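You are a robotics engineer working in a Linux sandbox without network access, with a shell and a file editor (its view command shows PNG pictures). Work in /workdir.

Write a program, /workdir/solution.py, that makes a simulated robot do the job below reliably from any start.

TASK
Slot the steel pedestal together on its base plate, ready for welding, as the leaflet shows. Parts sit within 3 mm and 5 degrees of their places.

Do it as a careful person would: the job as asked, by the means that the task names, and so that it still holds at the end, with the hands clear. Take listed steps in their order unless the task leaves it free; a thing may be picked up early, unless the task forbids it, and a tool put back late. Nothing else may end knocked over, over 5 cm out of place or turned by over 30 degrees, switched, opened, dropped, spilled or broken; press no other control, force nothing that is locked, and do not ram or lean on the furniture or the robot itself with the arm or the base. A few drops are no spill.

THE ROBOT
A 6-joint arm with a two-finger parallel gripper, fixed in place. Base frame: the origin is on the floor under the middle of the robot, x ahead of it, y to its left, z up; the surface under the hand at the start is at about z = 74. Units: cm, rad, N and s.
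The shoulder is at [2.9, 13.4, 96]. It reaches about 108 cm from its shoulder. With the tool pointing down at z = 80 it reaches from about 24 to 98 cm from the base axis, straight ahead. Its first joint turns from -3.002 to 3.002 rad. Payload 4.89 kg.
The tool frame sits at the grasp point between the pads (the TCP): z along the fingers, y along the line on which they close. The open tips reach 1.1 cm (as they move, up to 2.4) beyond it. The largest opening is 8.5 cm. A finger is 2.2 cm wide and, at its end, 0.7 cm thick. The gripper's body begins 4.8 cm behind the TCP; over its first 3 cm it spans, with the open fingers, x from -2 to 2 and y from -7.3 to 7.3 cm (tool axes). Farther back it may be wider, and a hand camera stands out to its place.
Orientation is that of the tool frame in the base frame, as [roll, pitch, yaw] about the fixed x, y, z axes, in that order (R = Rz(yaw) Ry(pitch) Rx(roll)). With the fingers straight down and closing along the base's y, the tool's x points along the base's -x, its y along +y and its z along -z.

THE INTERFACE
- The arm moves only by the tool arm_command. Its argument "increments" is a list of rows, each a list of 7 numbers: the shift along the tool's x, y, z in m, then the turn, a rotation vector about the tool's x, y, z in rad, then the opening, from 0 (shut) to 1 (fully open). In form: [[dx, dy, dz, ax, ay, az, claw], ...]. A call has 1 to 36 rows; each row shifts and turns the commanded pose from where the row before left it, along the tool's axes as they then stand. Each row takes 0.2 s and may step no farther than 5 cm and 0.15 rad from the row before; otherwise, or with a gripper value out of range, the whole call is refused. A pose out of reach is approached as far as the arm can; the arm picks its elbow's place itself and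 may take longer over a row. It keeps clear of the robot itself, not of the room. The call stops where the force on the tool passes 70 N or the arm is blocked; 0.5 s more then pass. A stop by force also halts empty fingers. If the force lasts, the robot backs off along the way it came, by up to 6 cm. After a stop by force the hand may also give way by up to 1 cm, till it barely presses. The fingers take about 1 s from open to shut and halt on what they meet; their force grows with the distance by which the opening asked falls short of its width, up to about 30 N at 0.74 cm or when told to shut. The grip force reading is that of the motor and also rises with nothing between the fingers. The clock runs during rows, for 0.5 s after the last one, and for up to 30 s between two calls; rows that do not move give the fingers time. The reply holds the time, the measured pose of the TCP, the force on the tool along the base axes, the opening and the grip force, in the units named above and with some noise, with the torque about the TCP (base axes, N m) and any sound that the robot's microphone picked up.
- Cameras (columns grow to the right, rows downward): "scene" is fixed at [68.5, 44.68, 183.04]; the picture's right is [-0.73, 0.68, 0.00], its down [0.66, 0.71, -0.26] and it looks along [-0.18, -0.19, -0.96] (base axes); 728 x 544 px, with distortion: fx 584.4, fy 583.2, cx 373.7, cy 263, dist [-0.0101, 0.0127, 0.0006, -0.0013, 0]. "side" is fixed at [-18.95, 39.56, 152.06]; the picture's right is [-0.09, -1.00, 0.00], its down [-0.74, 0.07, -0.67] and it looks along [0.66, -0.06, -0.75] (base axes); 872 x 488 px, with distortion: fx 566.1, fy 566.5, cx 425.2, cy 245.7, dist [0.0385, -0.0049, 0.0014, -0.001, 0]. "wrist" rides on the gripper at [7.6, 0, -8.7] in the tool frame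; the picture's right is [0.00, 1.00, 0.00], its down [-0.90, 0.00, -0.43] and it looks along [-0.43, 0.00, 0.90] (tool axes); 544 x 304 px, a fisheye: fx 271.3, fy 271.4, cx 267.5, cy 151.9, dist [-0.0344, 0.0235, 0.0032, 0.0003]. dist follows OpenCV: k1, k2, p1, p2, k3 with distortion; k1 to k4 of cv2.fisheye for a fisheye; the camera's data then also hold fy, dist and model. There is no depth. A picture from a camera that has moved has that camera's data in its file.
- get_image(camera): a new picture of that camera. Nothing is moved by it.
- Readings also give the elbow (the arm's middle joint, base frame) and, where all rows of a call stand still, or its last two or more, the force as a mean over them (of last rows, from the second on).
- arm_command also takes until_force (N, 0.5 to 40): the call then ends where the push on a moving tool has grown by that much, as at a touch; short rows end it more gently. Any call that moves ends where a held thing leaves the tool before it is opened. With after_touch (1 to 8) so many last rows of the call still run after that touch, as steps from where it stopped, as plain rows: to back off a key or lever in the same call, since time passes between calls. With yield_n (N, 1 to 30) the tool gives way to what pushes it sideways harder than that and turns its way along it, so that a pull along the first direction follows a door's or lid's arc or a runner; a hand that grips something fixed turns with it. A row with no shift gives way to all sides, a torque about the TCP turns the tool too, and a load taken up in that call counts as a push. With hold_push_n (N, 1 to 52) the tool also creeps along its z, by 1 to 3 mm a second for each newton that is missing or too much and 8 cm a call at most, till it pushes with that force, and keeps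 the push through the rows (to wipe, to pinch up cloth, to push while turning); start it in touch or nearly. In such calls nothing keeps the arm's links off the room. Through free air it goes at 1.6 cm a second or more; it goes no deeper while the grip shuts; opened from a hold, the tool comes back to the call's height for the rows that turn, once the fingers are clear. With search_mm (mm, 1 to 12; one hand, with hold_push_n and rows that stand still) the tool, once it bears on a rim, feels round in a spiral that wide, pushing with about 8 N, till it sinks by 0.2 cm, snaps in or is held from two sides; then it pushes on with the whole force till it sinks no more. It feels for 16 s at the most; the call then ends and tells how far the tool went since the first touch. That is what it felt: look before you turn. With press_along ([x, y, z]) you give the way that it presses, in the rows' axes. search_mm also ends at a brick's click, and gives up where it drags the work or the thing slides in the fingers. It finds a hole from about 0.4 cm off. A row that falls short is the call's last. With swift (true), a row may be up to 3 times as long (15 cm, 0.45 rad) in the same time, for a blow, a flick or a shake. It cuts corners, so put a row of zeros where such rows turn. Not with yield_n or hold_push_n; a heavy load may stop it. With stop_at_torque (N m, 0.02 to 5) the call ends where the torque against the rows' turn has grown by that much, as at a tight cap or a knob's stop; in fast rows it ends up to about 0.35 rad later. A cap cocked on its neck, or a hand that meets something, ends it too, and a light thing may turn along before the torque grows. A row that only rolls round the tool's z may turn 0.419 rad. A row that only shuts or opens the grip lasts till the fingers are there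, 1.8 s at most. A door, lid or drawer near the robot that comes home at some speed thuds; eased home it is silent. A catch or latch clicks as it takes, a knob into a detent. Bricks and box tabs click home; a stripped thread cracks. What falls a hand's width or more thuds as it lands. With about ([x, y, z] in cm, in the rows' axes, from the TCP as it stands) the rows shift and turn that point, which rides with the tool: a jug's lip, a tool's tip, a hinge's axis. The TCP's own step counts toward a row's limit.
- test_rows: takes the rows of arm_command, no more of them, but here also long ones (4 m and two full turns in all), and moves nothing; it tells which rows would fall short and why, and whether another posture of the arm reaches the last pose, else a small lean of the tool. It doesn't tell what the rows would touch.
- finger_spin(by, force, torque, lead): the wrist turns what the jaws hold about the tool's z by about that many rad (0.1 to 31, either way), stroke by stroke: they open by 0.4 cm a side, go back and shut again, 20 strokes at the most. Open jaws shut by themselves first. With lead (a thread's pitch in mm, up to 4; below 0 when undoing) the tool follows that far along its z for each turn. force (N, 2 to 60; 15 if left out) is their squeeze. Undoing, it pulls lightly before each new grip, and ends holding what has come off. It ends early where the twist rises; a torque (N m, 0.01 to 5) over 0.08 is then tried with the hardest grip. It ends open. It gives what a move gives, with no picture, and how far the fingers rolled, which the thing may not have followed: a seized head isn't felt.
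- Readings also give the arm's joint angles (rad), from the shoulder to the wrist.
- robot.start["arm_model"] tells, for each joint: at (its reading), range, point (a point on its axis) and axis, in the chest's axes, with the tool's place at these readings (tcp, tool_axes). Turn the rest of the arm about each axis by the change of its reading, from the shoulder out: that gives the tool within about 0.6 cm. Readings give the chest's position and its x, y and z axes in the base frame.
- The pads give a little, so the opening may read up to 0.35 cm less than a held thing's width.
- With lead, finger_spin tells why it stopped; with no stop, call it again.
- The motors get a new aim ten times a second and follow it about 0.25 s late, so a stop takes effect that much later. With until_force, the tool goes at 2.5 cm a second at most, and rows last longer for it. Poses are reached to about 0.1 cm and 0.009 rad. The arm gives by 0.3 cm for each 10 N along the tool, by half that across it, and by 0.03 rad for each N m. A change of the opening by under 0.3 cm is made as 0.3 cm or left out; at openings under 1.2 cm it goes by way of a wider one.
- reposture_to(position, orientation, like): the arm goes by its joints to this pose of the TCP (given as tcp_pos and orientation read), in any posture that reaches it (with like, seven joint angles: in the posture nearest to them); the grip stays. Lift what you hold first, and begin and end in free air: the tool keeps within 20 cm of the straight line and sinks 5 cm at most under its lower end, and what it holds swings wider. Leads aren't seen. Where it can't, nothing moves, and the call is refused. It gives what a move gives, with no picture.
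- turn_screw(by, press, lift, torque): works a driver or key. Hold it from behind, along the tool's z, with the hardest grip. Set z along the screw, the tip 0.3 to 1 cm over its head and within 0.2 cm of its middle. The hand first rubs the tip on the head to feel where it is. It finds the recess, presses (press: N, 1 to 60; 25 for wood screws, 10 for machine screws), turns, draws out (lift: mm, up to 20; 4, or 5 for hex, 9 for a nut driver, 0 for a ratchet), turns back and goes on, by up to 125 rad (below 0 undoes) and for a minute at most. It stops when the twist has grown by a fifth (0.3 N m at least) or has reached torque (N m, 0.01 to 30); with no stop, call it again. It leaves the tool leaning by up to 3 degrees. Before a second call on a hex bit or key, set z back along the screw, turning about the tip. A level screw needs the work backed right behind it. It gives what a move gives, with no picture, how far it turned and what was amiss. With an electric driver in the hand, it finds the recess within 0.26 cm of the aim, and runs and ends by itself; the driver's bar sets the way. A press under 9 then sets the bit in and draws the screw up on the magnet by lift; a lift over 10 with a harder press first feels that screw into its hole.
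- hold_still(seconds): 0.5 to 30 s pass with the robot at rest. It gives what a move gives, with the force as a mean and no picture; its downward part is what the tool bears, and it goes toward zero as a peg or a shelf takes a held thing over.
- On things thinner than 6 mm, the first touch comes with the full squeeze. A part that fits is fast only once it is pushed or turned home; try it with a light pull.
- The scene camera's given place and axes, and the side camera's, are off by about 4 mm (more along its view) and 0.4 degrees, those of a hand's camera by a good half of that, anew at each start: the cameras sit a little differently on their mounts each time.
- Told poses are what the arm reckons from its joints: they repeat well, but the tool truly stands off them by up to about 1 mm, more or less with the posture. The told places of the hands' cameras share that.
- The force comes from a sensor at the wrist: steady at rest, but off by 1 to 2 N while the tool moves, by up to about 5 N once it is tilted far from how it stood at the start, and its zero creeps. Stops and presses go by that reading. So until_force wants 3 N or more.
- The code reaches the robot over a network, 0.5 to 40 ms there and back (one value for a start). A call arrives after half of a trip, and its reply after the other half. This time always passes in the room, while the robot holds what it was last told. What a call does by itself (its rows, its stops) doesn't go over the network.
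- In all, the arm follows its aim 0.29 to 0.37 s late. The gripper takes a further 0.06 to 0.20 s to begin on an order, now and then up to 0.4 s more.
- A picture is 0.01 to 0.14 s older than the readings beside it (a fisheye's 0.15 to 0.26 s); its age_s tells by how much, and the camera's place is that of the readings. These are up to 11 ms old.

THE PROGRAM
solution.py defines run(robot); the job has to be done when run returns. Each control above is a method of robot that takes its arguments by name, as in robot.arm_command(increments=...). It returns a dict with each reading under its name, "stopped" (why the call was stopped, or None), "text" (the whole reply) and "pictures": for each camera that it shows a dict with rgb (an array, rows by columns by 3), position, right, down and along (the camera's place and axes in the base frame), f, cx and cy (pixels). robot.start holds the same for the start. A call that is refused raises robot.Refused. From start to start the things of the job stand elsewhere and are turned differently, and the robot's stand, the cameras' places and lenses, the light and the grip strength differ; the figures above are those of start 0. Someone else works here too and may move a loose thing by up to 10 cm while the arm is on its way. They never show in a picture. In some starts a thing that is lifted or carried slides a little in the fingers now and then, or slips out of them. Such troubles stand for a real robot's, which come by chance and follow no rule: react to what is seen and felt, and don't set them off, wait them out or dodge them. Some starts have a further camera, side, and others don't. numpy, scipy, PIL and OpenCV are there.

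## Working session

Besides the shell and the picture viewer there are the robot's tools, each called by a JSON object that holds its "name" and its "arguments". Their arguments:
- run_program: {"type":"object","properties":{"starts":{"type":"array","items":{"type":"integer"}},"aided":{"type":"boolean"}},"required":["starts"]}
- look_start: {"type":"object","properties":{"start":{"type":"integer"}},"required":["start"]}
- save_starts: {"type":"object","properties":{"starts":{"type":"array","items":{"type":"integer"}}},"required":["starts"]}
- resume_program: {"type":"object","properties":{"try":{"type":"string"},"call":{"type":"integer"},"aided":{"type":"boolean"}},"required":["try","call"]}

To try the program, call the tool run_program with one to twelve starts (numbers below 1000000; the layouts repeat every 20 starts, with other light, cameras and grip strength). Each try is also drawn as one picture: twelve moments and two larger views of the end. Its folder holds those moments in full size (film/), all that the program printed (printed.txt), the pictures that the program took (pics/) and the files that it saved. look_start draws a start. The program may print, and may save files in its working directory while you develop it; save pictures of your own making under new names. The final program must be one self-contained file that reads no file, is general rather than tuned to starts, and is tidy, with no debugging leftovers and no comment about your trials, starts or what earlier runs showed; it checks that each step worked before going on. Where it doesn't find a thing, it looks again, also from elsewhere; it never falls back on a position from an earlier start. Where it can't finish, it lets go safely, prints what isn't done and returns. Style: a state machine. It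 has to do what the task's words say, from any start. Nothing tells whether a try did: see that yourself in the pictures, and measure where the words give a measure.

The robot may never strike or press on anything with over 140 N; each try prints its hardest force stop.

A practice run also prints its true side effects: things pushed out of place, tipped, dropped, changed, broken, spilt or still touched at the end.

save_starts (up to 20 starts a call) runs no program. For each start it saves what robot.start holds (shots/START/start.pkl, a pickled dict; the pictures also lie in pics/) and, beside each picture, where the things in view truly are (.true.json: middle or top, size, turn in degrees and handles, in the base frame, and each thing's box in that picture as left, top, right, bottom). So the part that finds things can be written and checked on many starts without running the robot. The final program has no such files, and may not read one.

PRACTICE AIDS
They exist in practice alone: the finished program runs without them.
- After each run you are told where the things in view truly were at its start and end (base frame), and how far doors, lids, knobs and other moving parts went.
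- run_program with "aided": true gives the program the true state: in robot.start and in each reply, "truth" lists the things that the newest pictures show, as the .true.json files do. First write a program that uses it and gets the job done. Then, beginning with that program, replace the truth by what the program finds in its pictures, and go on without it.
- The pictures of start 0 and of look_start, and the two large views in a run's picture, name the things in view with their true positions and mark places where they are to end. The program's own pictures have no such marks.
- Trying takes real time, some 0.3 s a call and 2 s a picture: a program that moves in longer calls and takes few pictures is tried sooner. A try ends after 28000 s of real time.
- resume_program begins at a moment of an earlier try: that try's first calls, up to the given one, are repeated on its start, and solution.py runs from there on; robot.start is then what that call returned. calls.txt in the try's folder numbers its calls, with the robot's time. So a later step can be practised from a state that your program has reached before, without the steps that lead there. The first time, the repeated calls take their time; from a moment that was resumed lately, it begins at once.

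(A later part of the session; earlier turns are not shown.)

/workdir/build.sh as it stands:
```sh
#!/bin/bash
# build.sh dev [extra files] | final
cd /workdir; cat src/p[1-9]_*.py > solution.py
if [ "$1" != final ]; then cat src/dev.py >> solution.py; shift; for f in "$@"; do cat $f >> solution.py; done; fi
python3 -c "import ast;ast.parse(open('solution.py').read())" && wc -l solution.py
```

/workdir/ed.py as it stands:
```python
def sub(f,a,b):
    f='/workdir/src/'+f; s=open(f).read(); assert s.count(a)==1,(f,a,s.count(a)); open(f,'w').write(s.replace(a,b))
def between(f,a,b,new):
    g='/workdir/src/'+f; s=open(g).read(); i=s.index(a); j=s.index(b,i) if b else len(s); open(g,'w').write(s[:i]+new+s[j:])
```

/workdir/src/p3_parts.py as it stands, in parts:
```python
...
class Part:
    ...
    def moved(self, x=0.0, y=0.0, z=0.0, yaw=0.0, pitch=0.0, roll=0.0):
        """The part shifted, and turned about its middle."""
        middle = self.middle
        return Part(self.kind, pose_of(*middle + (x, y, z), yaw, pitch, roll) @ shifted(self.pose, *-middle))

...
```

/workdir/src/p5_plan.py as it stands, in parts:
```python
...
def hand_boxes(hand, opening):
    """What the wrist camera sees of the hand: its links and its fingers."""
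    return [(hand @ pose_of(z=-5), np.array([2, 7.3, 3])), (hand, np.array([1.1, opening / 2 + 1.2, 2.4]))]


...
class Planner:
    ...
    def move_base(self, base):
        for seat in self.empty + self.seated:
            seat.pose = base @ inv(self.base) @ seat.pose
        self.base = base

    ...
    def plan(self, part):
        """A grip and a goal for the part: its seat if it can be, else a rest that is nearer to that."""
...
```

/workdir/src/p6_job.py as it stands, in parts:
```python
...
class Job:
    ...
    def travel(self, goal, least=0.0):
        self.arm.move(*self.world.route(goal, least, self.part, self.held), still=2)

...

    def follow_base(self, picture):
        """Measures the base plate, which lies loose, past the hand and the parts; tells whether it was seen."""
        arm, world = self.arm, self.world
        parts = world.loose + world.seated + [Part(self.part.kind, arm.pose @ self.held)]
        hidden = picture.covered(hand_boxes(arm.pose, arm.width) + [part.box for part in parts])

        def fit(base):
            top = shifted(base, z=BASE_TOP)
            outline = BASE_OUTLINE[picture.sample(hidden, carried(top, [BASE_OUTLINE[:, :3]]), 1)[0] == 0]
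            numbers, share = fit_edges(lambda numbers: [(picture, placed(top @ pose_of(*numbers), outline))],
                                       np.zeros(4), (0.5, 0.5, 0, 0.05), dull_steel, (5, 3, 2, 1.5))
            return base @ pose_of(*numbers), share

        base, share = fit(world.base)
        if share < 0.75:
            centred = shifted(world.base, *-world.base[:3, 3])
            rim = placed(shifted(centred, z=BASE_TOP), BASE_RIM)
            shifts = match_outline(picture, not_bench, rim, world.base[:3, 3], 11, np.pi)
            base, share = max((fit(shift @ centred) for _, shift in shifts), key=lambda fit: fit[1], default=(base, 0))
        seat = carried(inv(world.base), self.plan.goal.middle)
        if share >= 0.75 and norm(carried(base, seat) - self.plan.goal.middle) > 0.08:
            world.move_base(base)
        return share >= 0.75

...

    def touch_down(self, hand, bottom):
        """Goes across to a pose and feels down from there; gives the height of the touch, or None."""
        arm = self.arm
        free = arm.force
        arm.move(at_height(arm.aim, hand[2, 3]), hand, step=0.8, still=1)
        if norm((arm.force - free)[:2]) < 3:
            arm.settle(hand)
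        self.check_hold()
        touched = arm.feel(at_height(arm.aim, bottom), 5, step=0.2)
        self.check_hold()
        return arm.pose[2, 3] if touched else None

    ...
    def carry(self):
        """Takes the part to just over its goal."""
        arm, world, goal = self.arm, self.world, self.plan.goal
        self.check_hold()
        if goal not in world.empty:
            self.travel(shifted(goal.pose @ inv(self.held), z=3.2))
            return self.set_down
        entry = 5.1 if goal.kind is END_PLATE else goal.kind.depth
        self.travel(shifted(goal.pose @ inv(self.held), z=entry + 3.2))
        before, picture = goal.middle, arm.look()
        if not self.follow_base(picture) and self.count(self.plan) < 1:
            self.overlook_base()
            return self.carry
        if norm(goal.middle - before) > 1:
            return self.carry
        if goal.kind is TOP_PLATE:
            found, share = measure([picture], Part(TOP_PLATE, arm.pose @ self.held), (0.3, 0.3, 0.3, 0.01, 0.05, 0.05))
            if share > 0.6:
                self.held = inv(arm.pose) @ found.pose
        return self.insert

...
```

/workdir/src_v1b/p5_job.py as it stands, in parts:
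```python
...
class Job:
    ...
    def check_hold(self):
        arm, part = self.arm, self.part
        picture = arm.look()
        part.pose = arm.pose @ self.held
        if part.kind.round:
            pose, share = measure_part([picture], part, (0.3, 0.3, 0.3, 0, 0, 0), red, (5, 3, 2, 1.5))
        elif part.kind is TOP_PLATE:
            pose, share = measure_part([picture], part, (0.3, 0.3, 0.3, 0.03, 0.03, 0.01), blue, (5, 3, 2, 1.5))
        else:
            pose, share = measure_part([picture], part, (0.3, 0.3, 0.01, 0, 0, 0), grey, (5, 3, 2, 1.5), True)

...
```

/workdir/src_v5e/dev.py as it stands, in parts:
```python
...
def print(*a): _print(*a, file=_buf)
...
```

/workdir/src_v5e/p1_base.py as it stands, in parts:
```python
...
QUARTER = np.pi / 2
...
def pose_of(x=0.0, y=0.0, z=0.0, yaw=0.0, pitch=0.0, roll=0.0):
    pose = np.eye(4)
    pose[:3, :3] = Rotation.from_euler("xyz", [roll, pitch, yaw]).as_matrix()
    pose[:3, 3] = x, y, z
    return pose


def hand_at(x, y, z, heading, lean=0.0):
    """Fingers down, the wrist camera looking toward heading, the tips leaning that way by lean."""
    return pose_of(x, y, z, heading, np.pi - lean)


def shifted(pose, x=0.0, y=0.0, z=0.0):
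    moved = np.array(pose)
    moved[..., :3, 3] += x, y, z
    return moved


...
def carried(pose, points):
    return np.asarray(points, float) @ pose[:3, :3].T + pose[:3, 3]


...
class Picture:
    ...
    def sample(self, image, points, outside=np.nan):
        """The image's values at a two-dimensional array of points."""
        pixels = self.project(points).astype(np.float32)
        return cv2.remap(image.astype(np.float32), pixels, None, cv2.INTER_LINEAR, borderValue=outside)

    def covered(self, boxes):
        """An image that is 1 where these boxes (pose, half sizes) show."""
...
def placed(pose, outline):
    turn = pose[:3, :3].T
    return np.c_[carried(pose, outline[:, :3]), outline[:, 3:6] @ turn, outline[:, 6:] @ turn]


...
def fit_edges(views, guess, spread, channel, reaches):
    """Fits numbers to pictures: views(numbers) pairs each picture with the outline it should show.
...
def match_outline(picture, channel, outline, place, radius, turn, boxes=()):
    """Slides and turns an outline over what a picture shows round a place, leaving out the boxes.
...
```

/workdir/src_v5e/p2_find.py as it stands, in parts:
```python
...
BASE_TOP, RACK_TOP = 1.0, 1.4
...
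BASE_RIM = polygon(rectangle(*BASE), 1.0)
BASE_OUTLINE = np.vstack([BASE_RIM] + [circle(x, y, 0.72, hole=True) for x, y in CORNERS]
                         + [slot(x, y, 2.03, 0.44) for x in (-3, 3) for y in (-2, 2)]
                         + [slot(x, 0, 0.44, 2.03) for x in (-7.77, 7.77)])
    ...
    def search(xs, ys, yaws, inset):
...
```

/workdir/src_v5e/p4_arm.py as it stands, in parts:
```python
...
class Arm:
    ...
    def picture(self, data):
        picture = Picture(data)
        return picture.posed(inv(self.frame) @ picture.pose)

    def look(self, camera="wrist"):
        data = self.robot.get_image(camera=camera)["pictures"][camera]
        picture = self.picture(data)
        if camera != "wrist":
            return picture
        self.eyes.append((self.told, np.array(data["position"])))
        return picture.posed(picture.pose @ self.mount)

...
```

```bash
cd /workdir; grep -v "pic wrist\|fit_edges" runs/047_start143/full.txt | cut -c1-250 | head -90
```

```text
     plan ('top plate [0.07, -7.07, 0.96] ypr [1.9, -0.0, 14.9]', ('drag', 'pick', '[0.1, -7.1, 3.8] lean 17 twist -11', 'w', 0, 'tips', [-0.02, -0.58, 0.5], 'to', 'top plate [0.07, -12.07, 0.24] ypr [1.9, 0.0, 0.0]', '[0.1, -11.4, 3.0] lean 32 twist
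== approach top plate call 647 t=1405.9 w=8.48
== shove top plate call 649 t=1414.9 w=0.0
   [650] t=1416.4  at [0.06, -6.64, 5.21] F [-1.3, 1.0, 0.8] M [-0.12, -0.2, 0.12] w 0.0 | None
   [651] t=1419.4 4 at [0.06, -6.95, 3.88] F [-1.2, 0.8, 1.4] M [-0.09, -0.17, 0.12] w 0.0 | r 13: F
   [652] t=1420.5  at [0.07, -6.96, 3.88] F [-1.9, -0.1, 4.1] M [-0.04, -0.2, 0.13] w 0.0 | None
   [653] t=1424.1 13 at [0.06, -12.48, 2.98] F [-1.2, 0.6, 0.9] M [-0.09, -0.18, 0.09] w 0.0 | None
   [654] t=1425.7  at [0.08, -10.9, 6.86] F [-1.4, 0.5, 0.9] M [-0.04, -0.18, 0.07] w 0.0 | None
== examine  call 654 t=1425.7 w=0.0 lead 1.00 [0.1, -12.1, -0.0]
     find ('top plate', [0.1, -12.1, -0.0], 'top plate [0.06, -7.16, 0.94] ypr [-178.1, 0.2, -15.0]', 'TRUE-exp [0.06, -0.01, -0.07] at [0.11, -7.17, 0.88] yaw -43.0 tilt 14')
     plan ('top plate [0.06, -7.16, 0.94] ypr [-178.1, 0.2, -15.0]', ('drag', 'pick', '[0.1, -6.9, 3.6] lean 0 twist 77', 'w', 0, 'tips', [-0.01, -0.35, -0.09], 'to', 'top plate [0.06, -12.16, 0.2] ypr [-178.1, 0.0, 0.0]', '[0.0, -11.2, 2.7] lean 15 
== approach top plate call 660 t=1433.9 w=8.52
== shove top plate call 662 t=1463.0 w=0.0
   [663] t=1464.5  at [0.0, -6.87, 5.13] F [-1.5, 0.6, 1.1] M [-0.08, -0.2, 0.0] w 0.0 | None
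   [664] t=1467.4 4 at [-0.01, -6.86, 3.74] F [-1.7, 1.0, 1.5] M [-0.17, -0.2, 0.05] w 0.0 | r 12: F
   [665] t=1468.4  at [-0.01, -6.86, 3.73] F [-2.1, 0.4, 3.9] M [-0.12, -0.21, 0.06] w 0.0 | None
   [666] t=1472.0 13 at [0.05, -12.43, 2.71] F [-1.3, 1.1, 1.2] M [-0.15, -0.16, 0.05] w 0.0 | None
   [667] t=1473.7  at [0.01, -11.91, 6.73] F [-1.6, 1.1, 0.7] M [-0.17, -0.2, 0.02] w 0.0 | None
== examine  call 667 t=1473.7 w=0.0 lead 1.00 [0.1, -12.2, -0.0]
     find ('top plate', [0.1, -12.2, -0.0], 'top plate [0.07, -7.2, 0.93] ypr [1.8, -0.3, 14.5]', 'TRUE-exp [0.05, 0.04, -0.05] at [0.11, -7.17, 0.88] yaw -43.0 tilt 14')
     plan ('top plate [0.07, -7.2, 0.93] ypr [1.8, -0.3, 14.5]', ('drag', 'pick', '[0.1, -7.3, 3.8] lean 17 twist -11', 'w', 0, 'tips', [-0.02, -0.58, 0.5], 'to', 'top plate [0.07, -12.2, 0.2] ypr [1.8, 0.0, 0.0]', '[0.1, -11.5, 3.0] lean 32 twist -9
== approach top plate call 673 t=1481.7 w=8.52
== shove top plate call 675 t=1511.2 w=0.0
   [676] t=1512.7  at [0.11, -6.82, 5.17] F [-0.6, 0.5, 1.3] M [-0.03, -0.1, 0.08] w 0.0 | None
   [677] t=1515.7 4 at [0.08, -7.14, 3.87] F [-0.9, 0.6, 1.5] M [-0.06, -0.14, 0.09] w 0.0 | r 12: F
   [678] t=1516.7  at [0.07, -7.15, 3.86] F [-1.1, 0.4, 4.0] M [-0.09, -0.09, 0.1] w 0.0 | None
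   [679] t=1520.3 13 at [0.06, -12.68, 2.9] F [-0.7, 0.8, 1.2] M [-0.08, -0.13, 0.1] w 0.0 | None
   [680] t=1521.9  at [0.06, -10.97, 6.78] F [-1.0, 0.8, 1.5] M [-0.09, -0.17, 0.08] w 0.0 | None
== examine  call 680 t=1521.9 w=0.0 lead 1.00 [0.1, -12.2, -0.1]
     find ('top plate', [0.1, -12.2, -0.1], 'top plate [0.06, -7.27, 0.93] ypr [1.9, -0.1, 14.3]', 'TRUE-exp [0.05, 0.1, -0.05] at [0.11, -7.17, 0.88] yaw -43.0 tilt 14')
     plan ('top plate [0.06, -7.27, 0.93] ypr [1.9, -0.1, 14.3]', ('', 'pick', '[3.9, -7.6, 2.6] lean 14 twist 69', 'w', 5.6, 'tips', [3.8, 0.0, -0.48], 'to', 'top plate [0.03, -0.02, 6.25] ypr [-0.0, 0.0, 0.0]', '[3.8, -0.0, 8.0] lean 0 twist 75'))
== approach top plate call 687 t=1530.2 w=8.52
== grasp top plate call 689 t=1556.4 w=6.65
   [694] t=1564.2 5 at [3.88, -7.46, 2.59] F [-1.9, 1.8, 3.0] M [-0.3, -0.16, -0.02] w 6.65 | r 11: F
== carry top plate call 700 t=1571.9 w=5.59
     move_base ([4.38, 1.31], 1.9)
== carry top plate call 702 t=1574.4 w=5.59
== insert top plate call 704 t=1577.8 w=5.59
   [706] t=1583.4 5 at [8.79, 2.05, 8.71] F [-1.2, 1.8, -0.8] M [-0.34, -0.18, 0.05] w 5.59 | r 18: F
   [709] t=1587.5 5 at [8.24, 1.4, 8.65] F [-1.7, 1.6, -1.9] M [-0.31, -0.31, 0.03] w 5.59 | r 5: F
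   [714] t=1593.8 5 at [8.09, 1.48, 8.65] F [-1.1, 1.1, -0.8] M [-0.26, -0.23, 0.06] w 5.59 | r 6: F
   [719] t=1600.0 5 at [8.12, 1.4, 8.65] F [-1.5, 1.0, -1.2] M [-0.25, -0.27, 0.02] w 5.59 | r 6: F
   [723] t=1605.7 5 at [8.79, 1.98, 8.54] F [-1.6, 1.5, -2.2] M [-0.31, -0.32, 0.05] w 5.59 | r 7: F
   [726] t=1610.2 5 at [8.21, 1.45, 8.59] F [-1.4, 1.6, -1.1] M [-0.34, -0.27, 0.06] w 5.59 | r 7: F
   [730] t=1615.7 5 at [8.12, 1.33, 8.56] F [-1.4, 1.3, -1.6] M [-0.3, -0.29, 0.03] w 5.59 | r 7: F
   [733] t=1620.0 5 at [8.36, 1.3, 8.47] F [-1.4, 1.2, -2.3] M [-0.29, -0.29, 0.03] w 5.59 | r 7: F
   [738] t=1626.5 5 at [8.12, 1.57, 8.49] F [-1.3, 1.1, -0.8] M [-0.24, -0.27, 0.03] w 5.59 | r 7: F
   [740] t=1629.4 5 at [8.03, 1.35, 8.9] F [-1.8, 0.1, 4.3] M [-0.14, -0.23, 0.04] w 1.77 | r 4: the held thing left the tool
trouble: stopped in row 4: the held thing left the tool; the commanded pose is now the measured one
== recover top plate call 740 t=1629.4 w=1.77
== examine  call 742 t=1632.2 w=2.72 lead 1.00 [8.0, 1.4, 0.7]
     find ('top plate', [8.0, 1.4, 0.7], None, 'TRUE-exp [-3.74, 1.45, 6.23] at [4.29, 2.8, 6.68] yaw -38.0 tilt 7')
== examine  call 748 t=1640.3 w=8.52 lead 1.00 [0.1, -7.2, -0.0]
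     find ('top plate', [0.1, -7.2, -0.0], None, 'TRUE-exp [4.23, 10.04, 6.95] at [4.29, 2.8, 6.68] yaw -38.0 tilt 7')
== scan  call 754 t=1676.2 w=8.52 lead 0.63 [2.0, 5.0, 0.7]
     sightings ('top plate', [(0.16, [-10.0, -1.0], 0.0), (0.16, [-9.0, -6.0], 0.0), (0.16, [-11.0, -7.0], 0.0), (0.15, [-10.0, 6.0], 0.0), (0.15, [-11.0, -5.0], 0.0)])
== scan  call 756 t=1694.2 w=8.52 lead 0.62 [0.0, 0.0, 3.5]
     sightings ('top plate', [(0.3, [5.0, 5.0], 0.0), (0.22, [-1.0, 4.0], 0.0), (0.2, [-2.0, 3.0], 0.0), (0.2, [11.0, 5.0], 0.0), (0.2, [-2.0, 1.0], 0.0)])
END real 279 s; calls 758 pics 23 left ['top plate', 'wide bush', 'wide bush', 'lifting lug', 'lifting lug', 'corner boss', 'corner boss', 'corner boss', 'corner boss']
```

```bash
cd /workdir; grep -n -A22 "== carry top plate call 700" runs/047_start143/full.txt | cut -c1-200; sed -n 1,400p src/p1_base.py
```

```text
52:== carry top plate call 700 t=1571.9 w=5.59
53-   [702] pic wrist tcp [3.82, -0.06, 11.84] TRUE-exp [0.03, 0.02, -0.09] at [0.05, -0.02, 9.88] yaw -45.0 tilt 1
54-     fit_edges ([0.0, 0.0, 0.0, 0.0], 0.0)
55-     fit_edges ([0.0, 0.012, 0.0, -0.009], 0.73)
56-     fit_edges ([-0.0, -0.022, -0.0, -0.01], 1.0)
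57-     fit_edges ([-0.001, -0.056, -0.0, -0.01], 1.0)
58-     fit_edges ([-0.001, -0.091, -0.0, -0.009], 1.0)
59-     fit_edges ([0.0, 0.027, 0.0, -0.01], 1.0)
60-     fit_edges ([0.001, -0.07, -0.0, 0.013], 1.0)
61-     fit_edges ([0.001, -0.104, -0.0, 0.013], 1.0)
62-     fit_edges ([-0.064, -0.038, -0.0, -0.02], 0.15)
63-     move_base ([4.38, 1.31], 1.9)
64-== carry top plate call 702 t=1574.4 w=5.59
65-   [704] pic wrist tcp [8.17, 1.45, 11.83] TRUE-exp [0.07, 0.05, -0.09] at [4.43, 1.39, 9.88] yaw -43.0 tilt 1
66-     fit_edges ([0.0, 0.013, 0.0, -0.001], 1.0)
67-     fit_edges ([-0.016, 0.005, -0.027, 0.002, 0.003, -0.005], 0.87)
68-== insert top plate call 704 t=1577.8 w=5.59
69-   [706] t=1583.4 5 at [8.79, 2.05, 8.71] F [-1.2, 1.8, -0.8] M [-0.34, -0.18, 0.05] w 5.59 | r 18: F
70-   [709] t=1587.5 5 at [8.24, 1.4, 8.65] F [-1.7, 1.6, -1.9] M [-0.31, -0.31, 0.03] w 5.59 | r 5: F
71-   [714] t=1593.8 5 at [8.09, 1.48, 8.65] F [-1.1, 1.1, -0.8] M [-0.26, -0.23, 0.06] w 5.59 | r 6: F
72-   [719] t=1600.0 5 at [8.12, 1.4, 8.65] F [-1.5, 1.0, -1.2] M [-0.25, -0.27, 0.02] w 5.59 | r 6: F
73-   [723] t=1605.7 5 at [8.79, 1.98, 8.54] F [-1.6, 1.5, -2.2] M [-0.31, -0.32, 0.05] w 5.59 | r 7: F
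74-   [726] t=1610.2 5 at [8.21, 1.45, 8.59] F [-1.4, 1.6, -1.1] M [-0.34, -0.27, 0.06] w 5.59 | r 7: F
"""Slots the steel pedestal together on its base plate, in the leaflet's order.

Lengths are in cm. Poses are 4 x 4 matrices in the work frame: its origin lies on the bench under
the middle of the base plate, x runs along the plate, y away from the robot and z up. A part's own
frame sits in the middle of its top face, with x along its length.
"""
import copy
from collections import Counter
from dataclasses import dataclass, replace
from itertools import product

import cv2
import numpy as np
from numpy.linalg import inv, norm
from scipy.ndimage import map_coordinates, maximum_filter
from scipy.spatial.transform import Rotation

QUARTER = np.pi / 2


# ---------------------------------------------------------------- poses

def pose_of(x=0.0, y=0.0, z=0.0, yaw=0.0, pitch=0.0, roll=0.0):
    pose = np.eye(4)
    pose[:3, :3] = Rotation.from_euler("xyz", [roll, pitch, yaw]).as_matrix()
    pose[:3, 3] = x, y, z
    return pose


def hand_at(x, y, z, heading, lean=0.0):
    """Fingers down, the wrist camera looking toward heading, the tips leaning that way by lean."""
    return pose_of(x, y, z, heading, np.pi - lean)


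def shifted(pose, x=0.0, y=0.0, z=0.0):
    moved = np.array(pose)
    moved[..., :3, 3] += x, y, z
    return moved


def at_height(pose, z):
    return shifted(pose, z=z - pose[2, 3])


def carried(pose, points):
    return np.asarray(points, float) @ pose[:3, :3].T + pose[:3, 3]


def turn_between(a, b):
    return Rotation.from_matrix(a[:3, :3].T @ b[:3, :3]).as_rotvec()


def poses_between(a, b, step, turn=0.14):
    """Evenly spaced poses from just after a up to b."""
    shift, spin = b[:3, 3] - a[:3, 3], turn_between(a, b)
    count = int(np.ceil(max(1, norm(shift) / step, norm(spin) / turn)))
    poses = []
    for share in np.arange(1, count + 1) / count:
        pose = shifted(a, *shift * share)
        pose[:3, :3] = a[:3, :3] @ Rotation.from_rotvec(spin * share).as_matrix()
        poses.append(pose)
    return poses


def grid(xs, ys, z):
    x, y = np.meshgrid(xs, ys)
    return np.stack([x, y, np.full(x.shape, z)], -1)


# ---------------------------------------------------------------- pictures

def bright_metal(rgb):
    """High on the steel and brass parts, low on the bench and the racks."""
    return np.maximum(1.25 * rgb[..., 0] - 0.25 * rgb[..., 2], 0)


def brass(rgb):
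    """High on the yellow bosses, low on anything grey, however it glares."""
    return np.maximum(rgb[..., 0] - rgb[..., 2] + 30, 0)


def dull_steel(rgb):
    """High on the base plate, low on the green bench and in dark openings."""
    return rgb[..., 0] - 0.4 * rgb[..., 1]


def bench(rgb):
    """1 on the green bench, 0 on anything else."""
    excess = (rgb[..., 1] - np.maximum(rgb[..., 0], rgb[..., 2])) / (rgb[..., 1] + 20)
    return np.clip((excess - 0.04) / 0.08, 0, 1)


def not_bench(rgb):
    return 100 * (1 - bench(rgb))


def paper(rgb):
    """1 on what is light and has little colour, 0 on anything else."""
    level = rgb.min(-1) / np.percentile(rgb.mean(-1), 90)
    return np.clip((level - 0.4) / 0.2, 0, 1) * (1 - bench(rgb))


class Picture:
    """A picture with its camera's lens and pose."""

    def __init__(self, data):
        self.rgb = np.asarray(data["rgb"], np.float32)
        self.focal = np.array([data["f"], data.get("fy", data["f"])])
        self.centre = np.array([data["cx"], data["cy"]])
        self.lens = np.array(data.get("dist", np.zeros(5)), float)
        self.fisheye = data.get("model") == "fisheye"
        self.pose = pose_of(*data["position"])
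        axes = np.array([data["right"], data["down"], data["along"]]).T
        self.pose[:3, :3] = Rotation.from_matrix(axes).as_matrix()

    @property
    def eye(self):
        return self.pose[:3, 3]

    def posed(self, pose):
        other = copy.copy(self)
        other.pose = pose
        return other

    def project(self, points):
        q = (np.asarray(points, float) - self.eye) @ self.pose[:3, :3]
        k = self.lens
        if self.fisheye:
            side = norm(q[..., :2], axis=-1) + 1e-9
            angle = np.minimum(np.arctan2(side, q[..., 2]), 1.5)
            bent = angle * np.polyval([*k[::-1], 1], angle ** 2)
            flat = q[..., :2] * (bent / side)[..., None]
        else:
            x, y = (np.clip(q[..., i] / np.maximum(q[..., 2], 1e-3), -1.3, 1.3) for i in (0, 1))
            r = x * x + y * y
            gain = 1 + r * (k[0] + r * (k[1] + r * k[4]))
            flat = np.stack([x * gain + 2 * k[2] * x * y + k[3] * (r + 2 * x * x),
                             y * gain + 2 * k[3] * x * y + k[2] * (r + 2 * y * y)], -1)
        return flat * self.focal + self.centre

    def sample(self, image, points, outside=np.nan):
        """The image's values at a two-dimensional array of points."""
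        pixels = self.project(points).astype(np.float32)
        return cv2.remap(image.astype(np.float32), pixels, None, cv2.INTER_LINEAR, borderValue=outside)

    def covered(self, boxes):
        """An image that is 1 where these boxes (pose, half sizes) show."""
        image = np.zeros(self.rgb.shape[:2], np.uint8)
        lattice = np.array(list(product(np.linspace(-1, 1, 5), repeat=3)))
        for pose, half in boxes:
            pixels = self.project(carried(pose, lattice * (half + 0.1)))
            cv2.fillConvexPoly(image, cv2.convexHull(np.rint(pixels).astype(np.int32)), 1)
        return image


# ---------------------------------------------------------------- outlines
# An outline is an array of rows: a point on an edge, the normal of the face that ends there and
# the normal of the face beyond.

def side_normals(corners):
    sides = np.roll(corners, -1, 0) - corners
    return sides[:, ::-1] * [1, -1] / norm(sides, axis=1, keepdims=True)


def polygon(corners, spacing=0.45):
    """A level face whose corners run anticlockwise, or a hole in one if they run clockwise."""
    corners, rows = np.array(corners, float), []
    for a, b, normal in zip(corners, np.roll(corners, -1, 0), side_normals(corners)):
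        count = int(np.ceil(norm(b - a) / spacing))
        rows += [(*(a + (b - a) * (i + 0.5) / count), 0, 0, 0, 1, *normal, 0) for i in range(count)]
    return np.array(rows)


def rectangle(x, y, length, width):
    return [(x + a * length / 2, y + b * width / 2) for a, b in ((-1, -1), (1, -1), (1, 1), (-1, 1))]


def slot(x, y, length, width):
    return polygon(rectangle(x, y, length, width)[::-1], 0.35)


def circle(x, y, radius, hole=False):
    angles = np.linspace(0, 2 * np.pi, 4 * int(2 + 4 * radius), endpoint=False)
    c, s, o, side = np.cos(angles), np.sin(angles), 0 * angles, -1 if hole else 1
    return np.c_[x + radius * c, y + radius * s, o, o, o, o + 1, side * c, side * s, o]


def placed(pose, outline):
    turn = pose[:3, :3].T
    return np.c_[carried(pose, outline[:, :3]), outline[:, 3:6] @ turn, outline[:, 6:] @ turn]


def underside(outline, depth):
    return outline * [1, 1, 1, 1, 1, -1, 1, 1, 1] - np.eye(9)[2] * depth


def both_ways(*outlines):
    edges = np.vstack(outlines)
    return np.vstack([edges, edges[:, [0, 1, 2, 6, 7, 8, 3, 4, 5]]])


def slab(corners, thickness, holes=()):
    """All the edges of a level plate."""
    face, normals = np.vstack([polygon(corners), *holes]), side_normals(np.array(corners, float))
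    uprights = [(*corner, -thickness / 2, *before, 0, *after, 0)
                for corner, before, after in zip(corners, np.roll(normals, 1, 0), normals)]
    return both_ways(face, underside(face, thickness), uprights)


def edge_frames(picture, outline):
    """Where the outline's points fall in the picture, and the unit normals off the face there."""
    points = outline[:, :3]
    pixels = picture.project(points)
    along = picture.project(points + 0.01 * np.cross(outline[:, 3:6], outline[:, 6:])) - pixels
    outward = picture.project(points + 0.01 * outline[:, 6:]) - pixels
    normals = along[:, ::-1] * [-1, 1] / (norm(along, axis=1, keepdims=True) + 1e-12)
    return pixels, normals * np.sign((normals * outward).sum(1, keepdims=True))


def find_edges(picture, outline, image, reach):
    """Looks up to reach pixels across each point of the outline for a step down off the face."""
    pixels, normals = edge_frames(picture, outline)
    offsets = np.arange(-reach - 1, reach + 1.01, 0.25)
    spots = pixels[:, None] + normals[:, None] * offsets[None, :, None]
    smooth = cv2.GaussianBlur(image, (0, 0), max(0.5, reach / 5))
    profile = map_coordinates(smooth, [spots[..., 1], spots[..., 0]], order=3, mode="nearest")
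    steps, offsets = profile[:, :-4] - profile[:, 4:], offsets[2:-2]
    peaks = steps * (steps == maximum_filter(steps, (1, 3))) * np.exp(-0.5 * (offsets / reach) ** 2)
    rows, best = np.arange(len(steps)), peaks[:, 1:-1].argmax(1) + 1
    before, peak, after = (steps[rows, best + i] for i in (-1, 0, 1))
    offset = offsets[best] + 0.125 * np.clip((before - after) / (before - 2 * peak + after - 1e-9), -2, 2)
    inside = ((pixels > 3) & (pixels < np.array(image.shape[::-1]) - 4)).all(1)
    found = inside & (peaks[rows, best] > 0) & (peak > 4 / max(1, reach / 4))
    return pixels + normals * offset[:, None], normals, found, inside


def fit_edges(views, guess, spread, channel, reaches):
    """Fits numbers to pictures: views(numbers) pairs each picture with the outline it should show.

    Gives the numbers and the share of the outline's points in view that lie on an edge.
    """
    guess, spread = np.array(guess, float), np.maximum(spread, 1e-5)
    numbers, images = guess.copy(), [channel(picture.rgb) for picture, _ in views(guess)]

    def misses(trial):
        return np.concatenate([((picture.project(outline[:, :3]) - spots) * normals).sum(1)[found]
                               for (picture, outline), (spots, normals, found, _) in zip(views(trial), edges)])

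    for reach in reaches:
        edges = [find_edges(*view, image, reach) for view, image in zip(views(numbers), images)]
        for _ in range(4):
            miss = misses(numbers)
            slopes = np.stack([(misses(numbers + step) - miss) / 1e-5 for step in np.eye(len(guess)) * 1e-5], 1)
            weighted = slopes.T / (1 + (miss / max(0.3, reach / 4)) ** 2)
            numbers -= np.linalg.solve(weighted @ slopes + np.diag(spread ** -2),
                                       weighted @ miss + (numbers - guess) / spread ** 2)
    return numbers, (abs(misses(numbers)) < 1).sum() / max(1, sum(inside.sum() for *_, inside in edges))


def match_outline(picture, channel, outline, place, radius, turn, boxes=()):
    """Slides and turns an outline over what a picture shows round a place, leaving out the boxes.

    Gives the best fits as pairs of a score (1 at most) and the pose that takes the outline there.
    """
    cell, height = 0.15, outline[:, 2].mean()
    sight = np.array([*place[:2], height]) - picture.eye
    shear = np.outer(height - outline[:, 2], sight[:2] / sight[2])
    extent = norm(outline[:, :2], axis=1).max()
    half = int((extent + abs(shear).max()) / cell) + 2
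    span = np.arange(-int(radius / cell) - half, int(radius / cell) + half + 1) * cell
    ground = grid(place[0] + span, place[1] + span, height)
    flat = cv2.GaussianBlur(picture.sample(np.log(channel(picture.rgb) + 30), ground), (0, 0), 0.9)
    slopes = np.nan_to_num(np.gradient(flat)[::-1]) * (1 - picture.sample(picture.covered(boxes), ground, 1))
    slopes /= norm(slopes, axis=0) + 0.04
    yaws = np.linspace(0, turn, int(turn * extent / 0.3) + 1, endpoint=False)
    scores = []
    for yaw in yaws:
        turned = placed(pose_of(yaw=yaw), outline)
        columns, rows = np.rint((turned[:, :2] + shear) / cell).astype(int).T + half
        kernels = np.zeros((2 * half + 1, 2 * half + 1, 2), np.float32)
        np.add.at(kernels, (rows, columns), -turned[:, 6:8] / norm(turned[:, 6:8], axis=1).sum())
        scores.append(sum(cv2.matchTemplate(slopes[i], kernels[..., i], cv2.TM_CCORR) for i in (0, 1)))
    best, which = np.max(scores, 0), np.argmax(scores, 0)
    peaks = np.argwhere((best > 0.15) & (best == maximum_filter(best, 9)))
    fits = [(best[i, j], pose_of(*ground[i + half, j + half, :2], yaw=yaws[which[i, j]])) for i, j in peaks]
    return sorted(fits, key=lambda fit: -fit[0])[:8]
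```

```bash
cd /workdir; cat src/p2_find.py
```

```text
# ---------------------------------------------------------------- the bench

BENCH_HEIGHT, BENCH = 74.0, (0.0, 12.0, 120.0, 70.0)
BASE_TOP, RACK_TOP = 1.0, 1.4
BASE = (0.0, 0.0, 24.0, 14.0)
RACKS = ((-28.0, -3.0, 21.0, 25.0), (29.5, -3.0, 24.0, 25.0))
CORNERS = ((-10.3, 5.2), (10.3, 5.2), (-10.3, -5.2), (10.3, -5.2))
BASE_RIM = polygon(rectangle(*BASE), 1.0)
BASE_OUTLINE = np.vstack([BASE_RIM] + [circle(x, y, 0.72, hole=True) for x, y in CORNERS]
                         + [slot(x, y, 2.03, 0.44) for x in (-3, 3) for y in (-2, 2)]
                         + [slot(x, 0, 0.44, 2.03) for x in (-7.77, 7.77)])
LEAFLET_WIDTH, LEAFLET_HEIGHT, LEAFLET_LEAN, LEAFLET_FOOT = 42.0, 30.5, np.radians(30), 17.0


def block(x, y, length, width, top):
    """A box (pose, half sizes) that reaches from under the bench's top up to that height."""
    return pose_of(x, y, top - 5), np.array([length / 2, width / 2, 5])


def rim_boxes(frame, x, y, length, width, top):
    """Thin boxes along the four sides of a slab."""
    half, middle = np.array([length, width, top]) / 2, frame @ pose_of(x, y, top / 2)
    return [(middle @ pose_of(*side * axis * half), half * (1 - axis) + 0.15)
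            for axis in np.eye(3)[:2] for side in (-1, 1)]


BENCH_BOX, BASE_BOX = block(0, 0, 400, 400, 0), block(*BASE, BASE_TOP)
WALL_BOXES = [(pose_of(-112), np.array([50, 200, 200])),
              (pose_of(-62, -32), np.array([11, 12, 60]))]    # the wall and the extinguisher on it
RACK_BOXES = ([block(*rack, RACK_TOP) for rack in RACKS] + [block(x, -11, 1.2, 5.0, 2.4) for x in (24, 35)]
              + [block(x, -14, 1.2, 1.2, 1.9) for x in (-37, -19, 19, 40)])


def on_bench(point, margin):
    return (abs(point[:2] - np.array(BENCH[:2])) < np.array(BENCH[2:]) / 2 - margin).all()


def leaflet_boxes(leaflet):
    sheet = leaflet @ pose_of(roll=-LEAFLET_LEAN) @ pose_of(z=LEAFLET_HEIGHT / 2)
    return [(sheet, np.array([LEAFLET_WIDTH, 0.6, LEAFLET_HEIGHT]) / 2),
            (leaflet @ pose_of(0, LEAFLET_FOOT / 2), np.array([LEAFLET_WIDTH, LEAFLET_FOOT, 1.0]) / 2),
            (leaflet @ pose_of(0, 12.5, 7), np.array([LEAFLET_WIDTH, 9, 14]) / 2)]


def find_fixture(pictures):
    """The pose of the base plate and its two racks as gaps in the bench's green, and a score."""
    cell = 0.5
    xs, ys = np.arange(-70, 160, cell), np.arange(-140, 140, cell)
    ground = grid(xs, ys, BASE_TOP)
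    green = np.max([picture.sample(bench(picture.rgb), ground, 0) for picture in pictures], 0)
    span = np.arange(-48, 48.1, cell)
    points = grid(span, span, 0)
    best = (-1, None)
    for yaw in np.radians(np.arange(0, 360, 1.5)):
        local = carried(pose_of(yaw=-yaw), points)
        outside = np.min([np.maximum(abs(local[..., 0] - x) - length / 2, abs(local[..., 1] - y) - width / 2)
                          for x, y, length, width in (BASE, *RACKS)], 0)
        margin, face = (outside > 0) & (outside < 2.5), (outside < 0) & (outside > -4)
        scores = cv2.filter2D(green, -1, margin / margin.sum() - face / face.sum(), borderType=cv2.BORDER_CONSTANT)
        row, column = np.unravel_index(scores.argmax(), scores.shape)
        if scores[row, column] > best[0]:
            best = (scores[row, column], pose_of(xs[column], ys[row], 0, yaw))
    return best[1], best[0]


def leaflet_border(inset):
    """Points round the leaflet's sheet, that far inside its edge, from the middle of its foot."""
    half = LEAFLET_WIDTH / 2 - inset
    flat = ([(x, y) for x in np.linspace(-19, 19, 12) for y in (inset, LEAFLET_HEIGHT - inset)]
            + [(x, y) for x in (-half, half) for y in np.linspace(2, LEAFLET_HEIGHT - 2, 10)])
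    return np.array([(x, y * np.sin(LEAFLET_LEAN), y * np.cos(LEAFLET_LEAN)) for x, y in flat])


def find_leaflet(pictures):
    """The pose of the standing leaflet, from its light outline in the pictures, and a score."""
    images = [cv2.GaussianBlur(paper(picture.rgb) - 0.5 * bench(picture.rgb), (0, 0), 1.5) for picture in pictures]

    def search(xs, ys, yaws, inset):
        feet = grid(xs, ys, 0).reshape(-1, 1, 3)
        best = (-np.inf,)
        for yaw in yaws:
            inner, outer = (feet + carried(pose_of(yaw=yaw), leaflet_border(s * inset)) for s in (1, -1))
            scores = sum(np.nan_to_num(picture.sample(image, inner) - picture.sample(image, outer)).mean(1)
                         for picture, image in zip(pictures, images))
            best = max(best, (scores.max() / len(pictures), *feet[scores.argmax(), 0, :2], yaw))
        return best

    score, x, y, yaw = search(np.arange(-50, 51, 2.0), np.arange(0, 41, 2.0), np.radians(np.arange(-60, 61, 4)), 2.0)
    near = np.arange(-3, 3.1, 0.4)
    score, x, y, yaw = search(x + near, y + near, yaw + np.radians(np.arange(-5, 5.1, 1)), 0.8)
    return pose_of(x, y, 0, yaw), score
```

```bash
cd /workdir; python3 - <<'EOF'
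import glob,re
for f in sorted(glob.glob('runs/*/full.txt')):
    L=open(f).read().split('\n')
    for i,l in enumerate(L):
        if "('drag'" in l and '143' not in f:
            nxt=next((x for x in L[i+1:i+60] if 'find (' in x and 'None' not in x.split('TRUE')[0]),'')
            a=re.search(r"plan \('(.*?) ypr (\[.*?\])",l); b=re.search(r"'to', '.*?(\[.*?\])",l); c=re.search(r"\], '.*?(\[.*?\]) ypr",nxt)
            print(f.split('/')[1],a.group(1),a.group(2),'->',b.group(1),'got',c and c.group(1))
        m=re.search(r"move_base \(\[(.*?), (.*?)\], (.*?)\)",l)
        if m and (abs(float(m.group(1)))>0.5 or abs(float(m.group(2)))>0.5 or abs(float(m.group(3)))>2): print(f.split('/')[1],l)
EOF
```

```text
017_start3 cross rib [10.9, -1.64, 1.2] [-122.8, -0.0, 90.0] -> [6.9, -8.56, 1.2] got [10.14, -3.44, 1.2]
017_start3 cross rib [10.14, -3.44, 1.2] [-128.7, 0.0, 90.0] -> [8.64, -6.04, 1.2] got [10.14, -3.44, 1.2]
017_start3 cross rib [10.14, -3.44, 1.2] [-128.8, 0.0, 90.0] -> [8.64, -6.03, 1.2] got [10.15, -3.44, 1.2]
017_start3 cross rib [10.15, -3.44, 1.2] [-128.9, -0.0, 90.0] -> [8.65, -6.04, 1.2] got [10.14, -3.45, 1.2]
017_start3 cross rib [10.14, -3.45, 1.2] [-128.7, -0.0, 90.0] -> [8.64, -6.04, 1.2] got [10.16, -3.44, 1.2]
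017_start3 cross rib [10.16, -3.44, 1.2] [-128.5, 0.0, 90.0] -> [8.66, -6.04, 1.2] got [10.17, -3.46, 1.2]
017_start3 cross rib [10.17, -3.46, 1.2] [-128.5, -0.0, 90.0] -> [8.67, -6.05, 1.2] got [10.16, -3.45, 1.2]
017_start3 cross rib [10.16, -3.45, 1.2] [-128.4, -0.0, 90.0] -> [8.66, -6.05, 1.2] got [10.16, -3.47, 1.2]
017_start3 cross rib [10.16, -3.47, 1.2] [-128.4, -0.0, 90.0] -> [8.66, -6.07, 1.2] got [10.17, -3.47, 1.2]
017_start3 cross rib [10.17, -3.47, 1.2] [-128.2, -0.0, 90.0] -> [8.67, -6.07, 1.2] got [10.17, -3.48, 1.2]
017_start3 cross rib [10.17, -3.48, 1.2] [-128.1, 0.0, 90.0] -> [8.67, -6.08, 1.2] got [10.16, -3.47, 1.2]
017_start3 cross rib [10.16, -3.47, 1.2] [-128.1, 0.0, 90.0] -> [8.66, -6.07, 1.2] got [10.17, -3.48, 1.2]
017_start3 cross rib [10.17, -3.48, 1.2] [-128.1, 0.0, 90.0] -> [8.67, -6.08, 1.2] got [10.17, -3.47, 1.2]
017_start3 cross rib [10.17, -3.47, 1.2] [-128.1, -0.0, 90.0] -> [8.67, -6.07, 1.2] got [10.17, -3.49, 1.2]
017_start3 cross rib [10.17, -3.49, 1.2] [-127.9, 0.0, 90.0] -> [8.67, -6.08, 1.2] got [10.17, -3.49, 1.2]
017_start3 cross rib [10.17, -3.49, 1.2] [-127.9, -0.0, 90.0] -> [8.67, -6.09, 1.2] got [10.16, -3.49, 1.2]
017_start3 cross rib [10.16, -3.49, 1.2] [-127.7, -0.0, 90.0] -> [8.66, -6.09, 1.2] got [10.17, -3.5, 1.2]
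017_start3 cross rib [10.17, -3.5, 1.2] [-127.6, -0.0, 90.0] -> [8.67, -6.09, 1.2] got [10.18, -3.5, 1.2]
017_start3 cross rib [10.18, -3.5, 1.2] [-127.5, 0.0, 90.0] -> [8.68, -6.1, 1.2] got [10.18, -3.51, 1.2]
019_start21      move_base ([-0.79, -0.01], -0.0)
019_start21      move_base ([-1.21, 0.02], -0.0)
019_start21      move_base ([-1.64, 0.01], -0.1)
019_start21      move_base ([-1.88, 0.01], -0.1)
019_start21      move_base ([-2.14, 0.03], -0.0)
019_start21      move_base ([-1.94, -0.02], -0.1)
019_start21      move_base ([-2.33, 0.01], -0.0)
019_start21      move_base ([-2.21, -0.02], -0.1)
019_start24      move_base ([0.61, -0.01], -0.0)
019_start24      move_base ([0.6, 0.01], -0.0)
021_start36 wide bush [2.71, -4.31, 2.22] [1.2, -0.0, 90.0] -> [2.77, -7.31, 2.22] got [2.69, -6.12, 2.22]
022_start36 corner boss [-7.43, -4.81, 1.97] [24.7, 0.0, 90.0] -> [-11.97, -6.9, 1.97] got [-8.57, -5.32, 1.97]
024_start51 lifting lug [7.06, -10.91, 1.39] [-39.3, 88.9, -127.0] -> [10.92, -14.08, 1.39] got [7.71, -11.72, 0.2]
042_start128 long web [0.84, -10.53, 0.2] [-179.7, 0.0, 90.0] -> [0.86, -13.53, 0.2] got [0.85, -11.33, 0.2]
042_start128 long web [0.85, -10.38, 0.2] [-179.0, 0.0, 90.0] -> [0.93, -15.38, 0.2] got [0.87, -11.03, 0.2]
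044_start128 long web [0.84, -10.55, 0.2] [-179.8, -0.0, 90.0] -> [0.85, -13.55, 0.2] got [0.86, -13.86, 0.2]
047_start143      move_base ([4.38, 1.31], 1.9)
```

```bash
cd /workdir; export OMP_NUM_THREADS=1; cat > e1.py <<'EOF'
from ed import *
between('p6_job.py', '    def follow_base(self, picture):', '    def touch_down(', '''    def follow_base(self, picture, search=False):
        """Measures the base plate, which lies loose, past the hand and the parts; tells whether it was seen."""
        arm, world = self.arm, self.world
        parts = world.loose + world.seated + [Part(self.part.kind, arm.pose @ self.held)]
        hidden = picture.covered(hand_boxes(arm.pose, arm.width) + [part.box for part in parts])

        def fit(base):
            top = shifted(base, z=BASE_TOP)
            outline = BASE_OUTLINE[picture.sample(hidden, carried(top, [BASE_OUTLINE[:, :3]]), 1)[0] == 0]
            numbers, share = fit_edges(lambda numbers: [(picture, placed(top @ pose_of(*numbers), outline))],
                                       np.zeros(4), (0.5, 0.5, 0, 0.05), dull_steel, (5, 3, 2, 1.5))
            return base @ pose_of(*numbers), share

        base, share = fit(world.base)
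        if share < 0.75 and search:
            centred = pose_of(yaw=-0.5) @ shifted(world.base, *-world.base[:3, 3])
            rim = placed(shifted(centred, z=BASE_TOP), BASE_RIM)
            shifts = match_outline(picture, not_bench, rim, world.base[:3, 3], 11, 1.0)
            base, share = max((fit(shift @ centred) for _, shift in shifts), key=lambda fit: fit[1], default=(base, 0))
        seat = carried(inv(world.base), self.plan.goal.middle)
        if share >= 0.75 and norm(carried(base, seat) - self.plan.goal.middle) > 0.08:
            world.move_base(base)
        return share >= 0.75

    def overlook_base(self):
        """Looks for the base plate from where all of it shows; tells whether it had moved."""
        before = self.plan.goal.middle
        self.travel(hand_at(0, -3, 20, QUARTER))
        return self.follow_base(self.arm.look(), search=True) and norm(self.plan.goal.middle - before) > 0.1

''')
sub('p6_job.py', '''        if norm(goal.middle - before) > 1:
            return self.carry
''', '')
sub('p6_job.py', '''        before, picture = goal.middle, arm.look()
''', '''        picture = arm.look()
''')
EOF
python3 e1.py; python3 - <<'EOF'
import glob,re
from collections import Counter
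c=Counter()
for f in sorted(glob.glob('runs/0[234]*/full.txt')):
    L=open(f).read().split('\n')
    for i,l in enumerate(L):
        if l.startswith('== carry'):
            for x in L[i+1:i+4]:
                m=re.search(r'fit_edges \(\[[^\]]*\], ([\d.]+)\)',x)
                if m:
                    k=' '.join(l.split()[2:4]); c[k,float(m.group(1))>=0.75]+=1; break
print(sorted(c.items()))
EOF
grep -n "== carry top plate" -A3 runs/042_start12*/full.txt | grep fit_edges | cut -c1-150
```

```text
[(('corner boss', True), 402), (('cross rib', True), 314), (('end plate', False), 38), (('end plate', True), 211), (('lifting lug', True), 216), (('long web', True), 232), (('top plate', False), 1), (('top plate', True), 102), (('wide bush', True), 204)]
runs/042_start125/full.txt-205-     fit_edges ([-0.0, -0.032, -0.0, -0.001], 0.95)
runs/042_start125/full.txt-206-     fit_edges ([0.004, -0.015, -0.016, 0.004, -0.007, 0.004], 0.82)
runs/042_start126/full.txt-206-     fit_edges ([-0.0, -0.007, 0.0, 0.0], 0.9)
runs/042_start126/full.txt-207-     fit_edges ([-0.013, 0.01, -0.007, -0.007, -0.002, -0.0], 0.85)
runs/042_start127/full.txt-233-     fit_edges ([0.0, 0.013, -0.0, -0.002], 0.9)
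runs/042_start127/full.txt-234-     fit_edges ([-0.006, 0.025, -0.023, -0.004, -0.001, -0.002], 0.82)
runs/042_start128/full.txt-499-     fit_edges ([0.075, 0.006, 0.0, -0.001], 0.96)
runs/042_start128/full.txt-500-     fit_edges ([0.027, 0.014, -0.326, 0.0, 0.063, -0.001], 0.9)
runs/042_start129/full.txt-225-     fit_edges ([0.0, 0.001, 0.0, -0.001], 0.95)
runs/042_start129/full.txt-226-     fit_edges ([-0.025, 0.004, 0.027, -0.004, -0.002, 0.005], 0.84)
```

```bash
cd /workdir; export OMP_NUM_THREADS=1; python3 - <<'EOF'
import glob,re
from collections import Counter
c=Counter()
for f in sorted(glob.glob('runs/0[234]*/full.txt')):
    L=open(f).read().split('\n')
    for i,l in enumerate(L):
        if l.startswith('== carry'):
            for x in L[i+1:i+4]:
                m=re.search(r'fit_edges \(\[[^\]]*\], ([\d.]+)\)',x)
                if m:
                    if float(m.group(1))<0.75: c[f.split('/')[1]]+=1
                    break
print(c)
EOF
./build.sh final; awk 'length>120' solution.py; python3 -m pyflakes solution.py 2>&1 | head; grep -n "debug\|start [0-9]\|trial\|TODO" solution.py | head; mkdir -p src_v6a; cp src/* src_v6a/
```

```text
Counter({'045_start137': 38, '047_start143': 1})
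1698 solution.py
python3.13: No module named pyflakes
245:    def misses(trial):
247:                               for (picture, outline), (spots, normals, found, _) in zip(views(trial), edges)])
```

```bash
cd /workdir; sed -i 's/def misses(trial):/def misses(values):/; s/zip(views(trial), edges)/zip(views(values), edges)/' src/p1_base.py; ./build.sh final; awk 'length>120' solution.py; ls runs/047_start143 runs/047_start143/film | head -40; cp src/* src_v6a/; cp solution.py final_v6a.py
```

```text
1698 solution.py
runs/047_start143:
calls.txt
film
film.png
full.txt
log.pkl
pics
printed.txt
snaps.pkl
solution.py

runs/047_start143/film:
00_1406s.png
01_1406s.png
02_1482s.png
03_1482s.png
04_1482s.png
05_1561s.png
06_1561s.png
07_1671s.png
08_1671s.png
09_1671s.png
10_1701s.png
11_1701s.png
```

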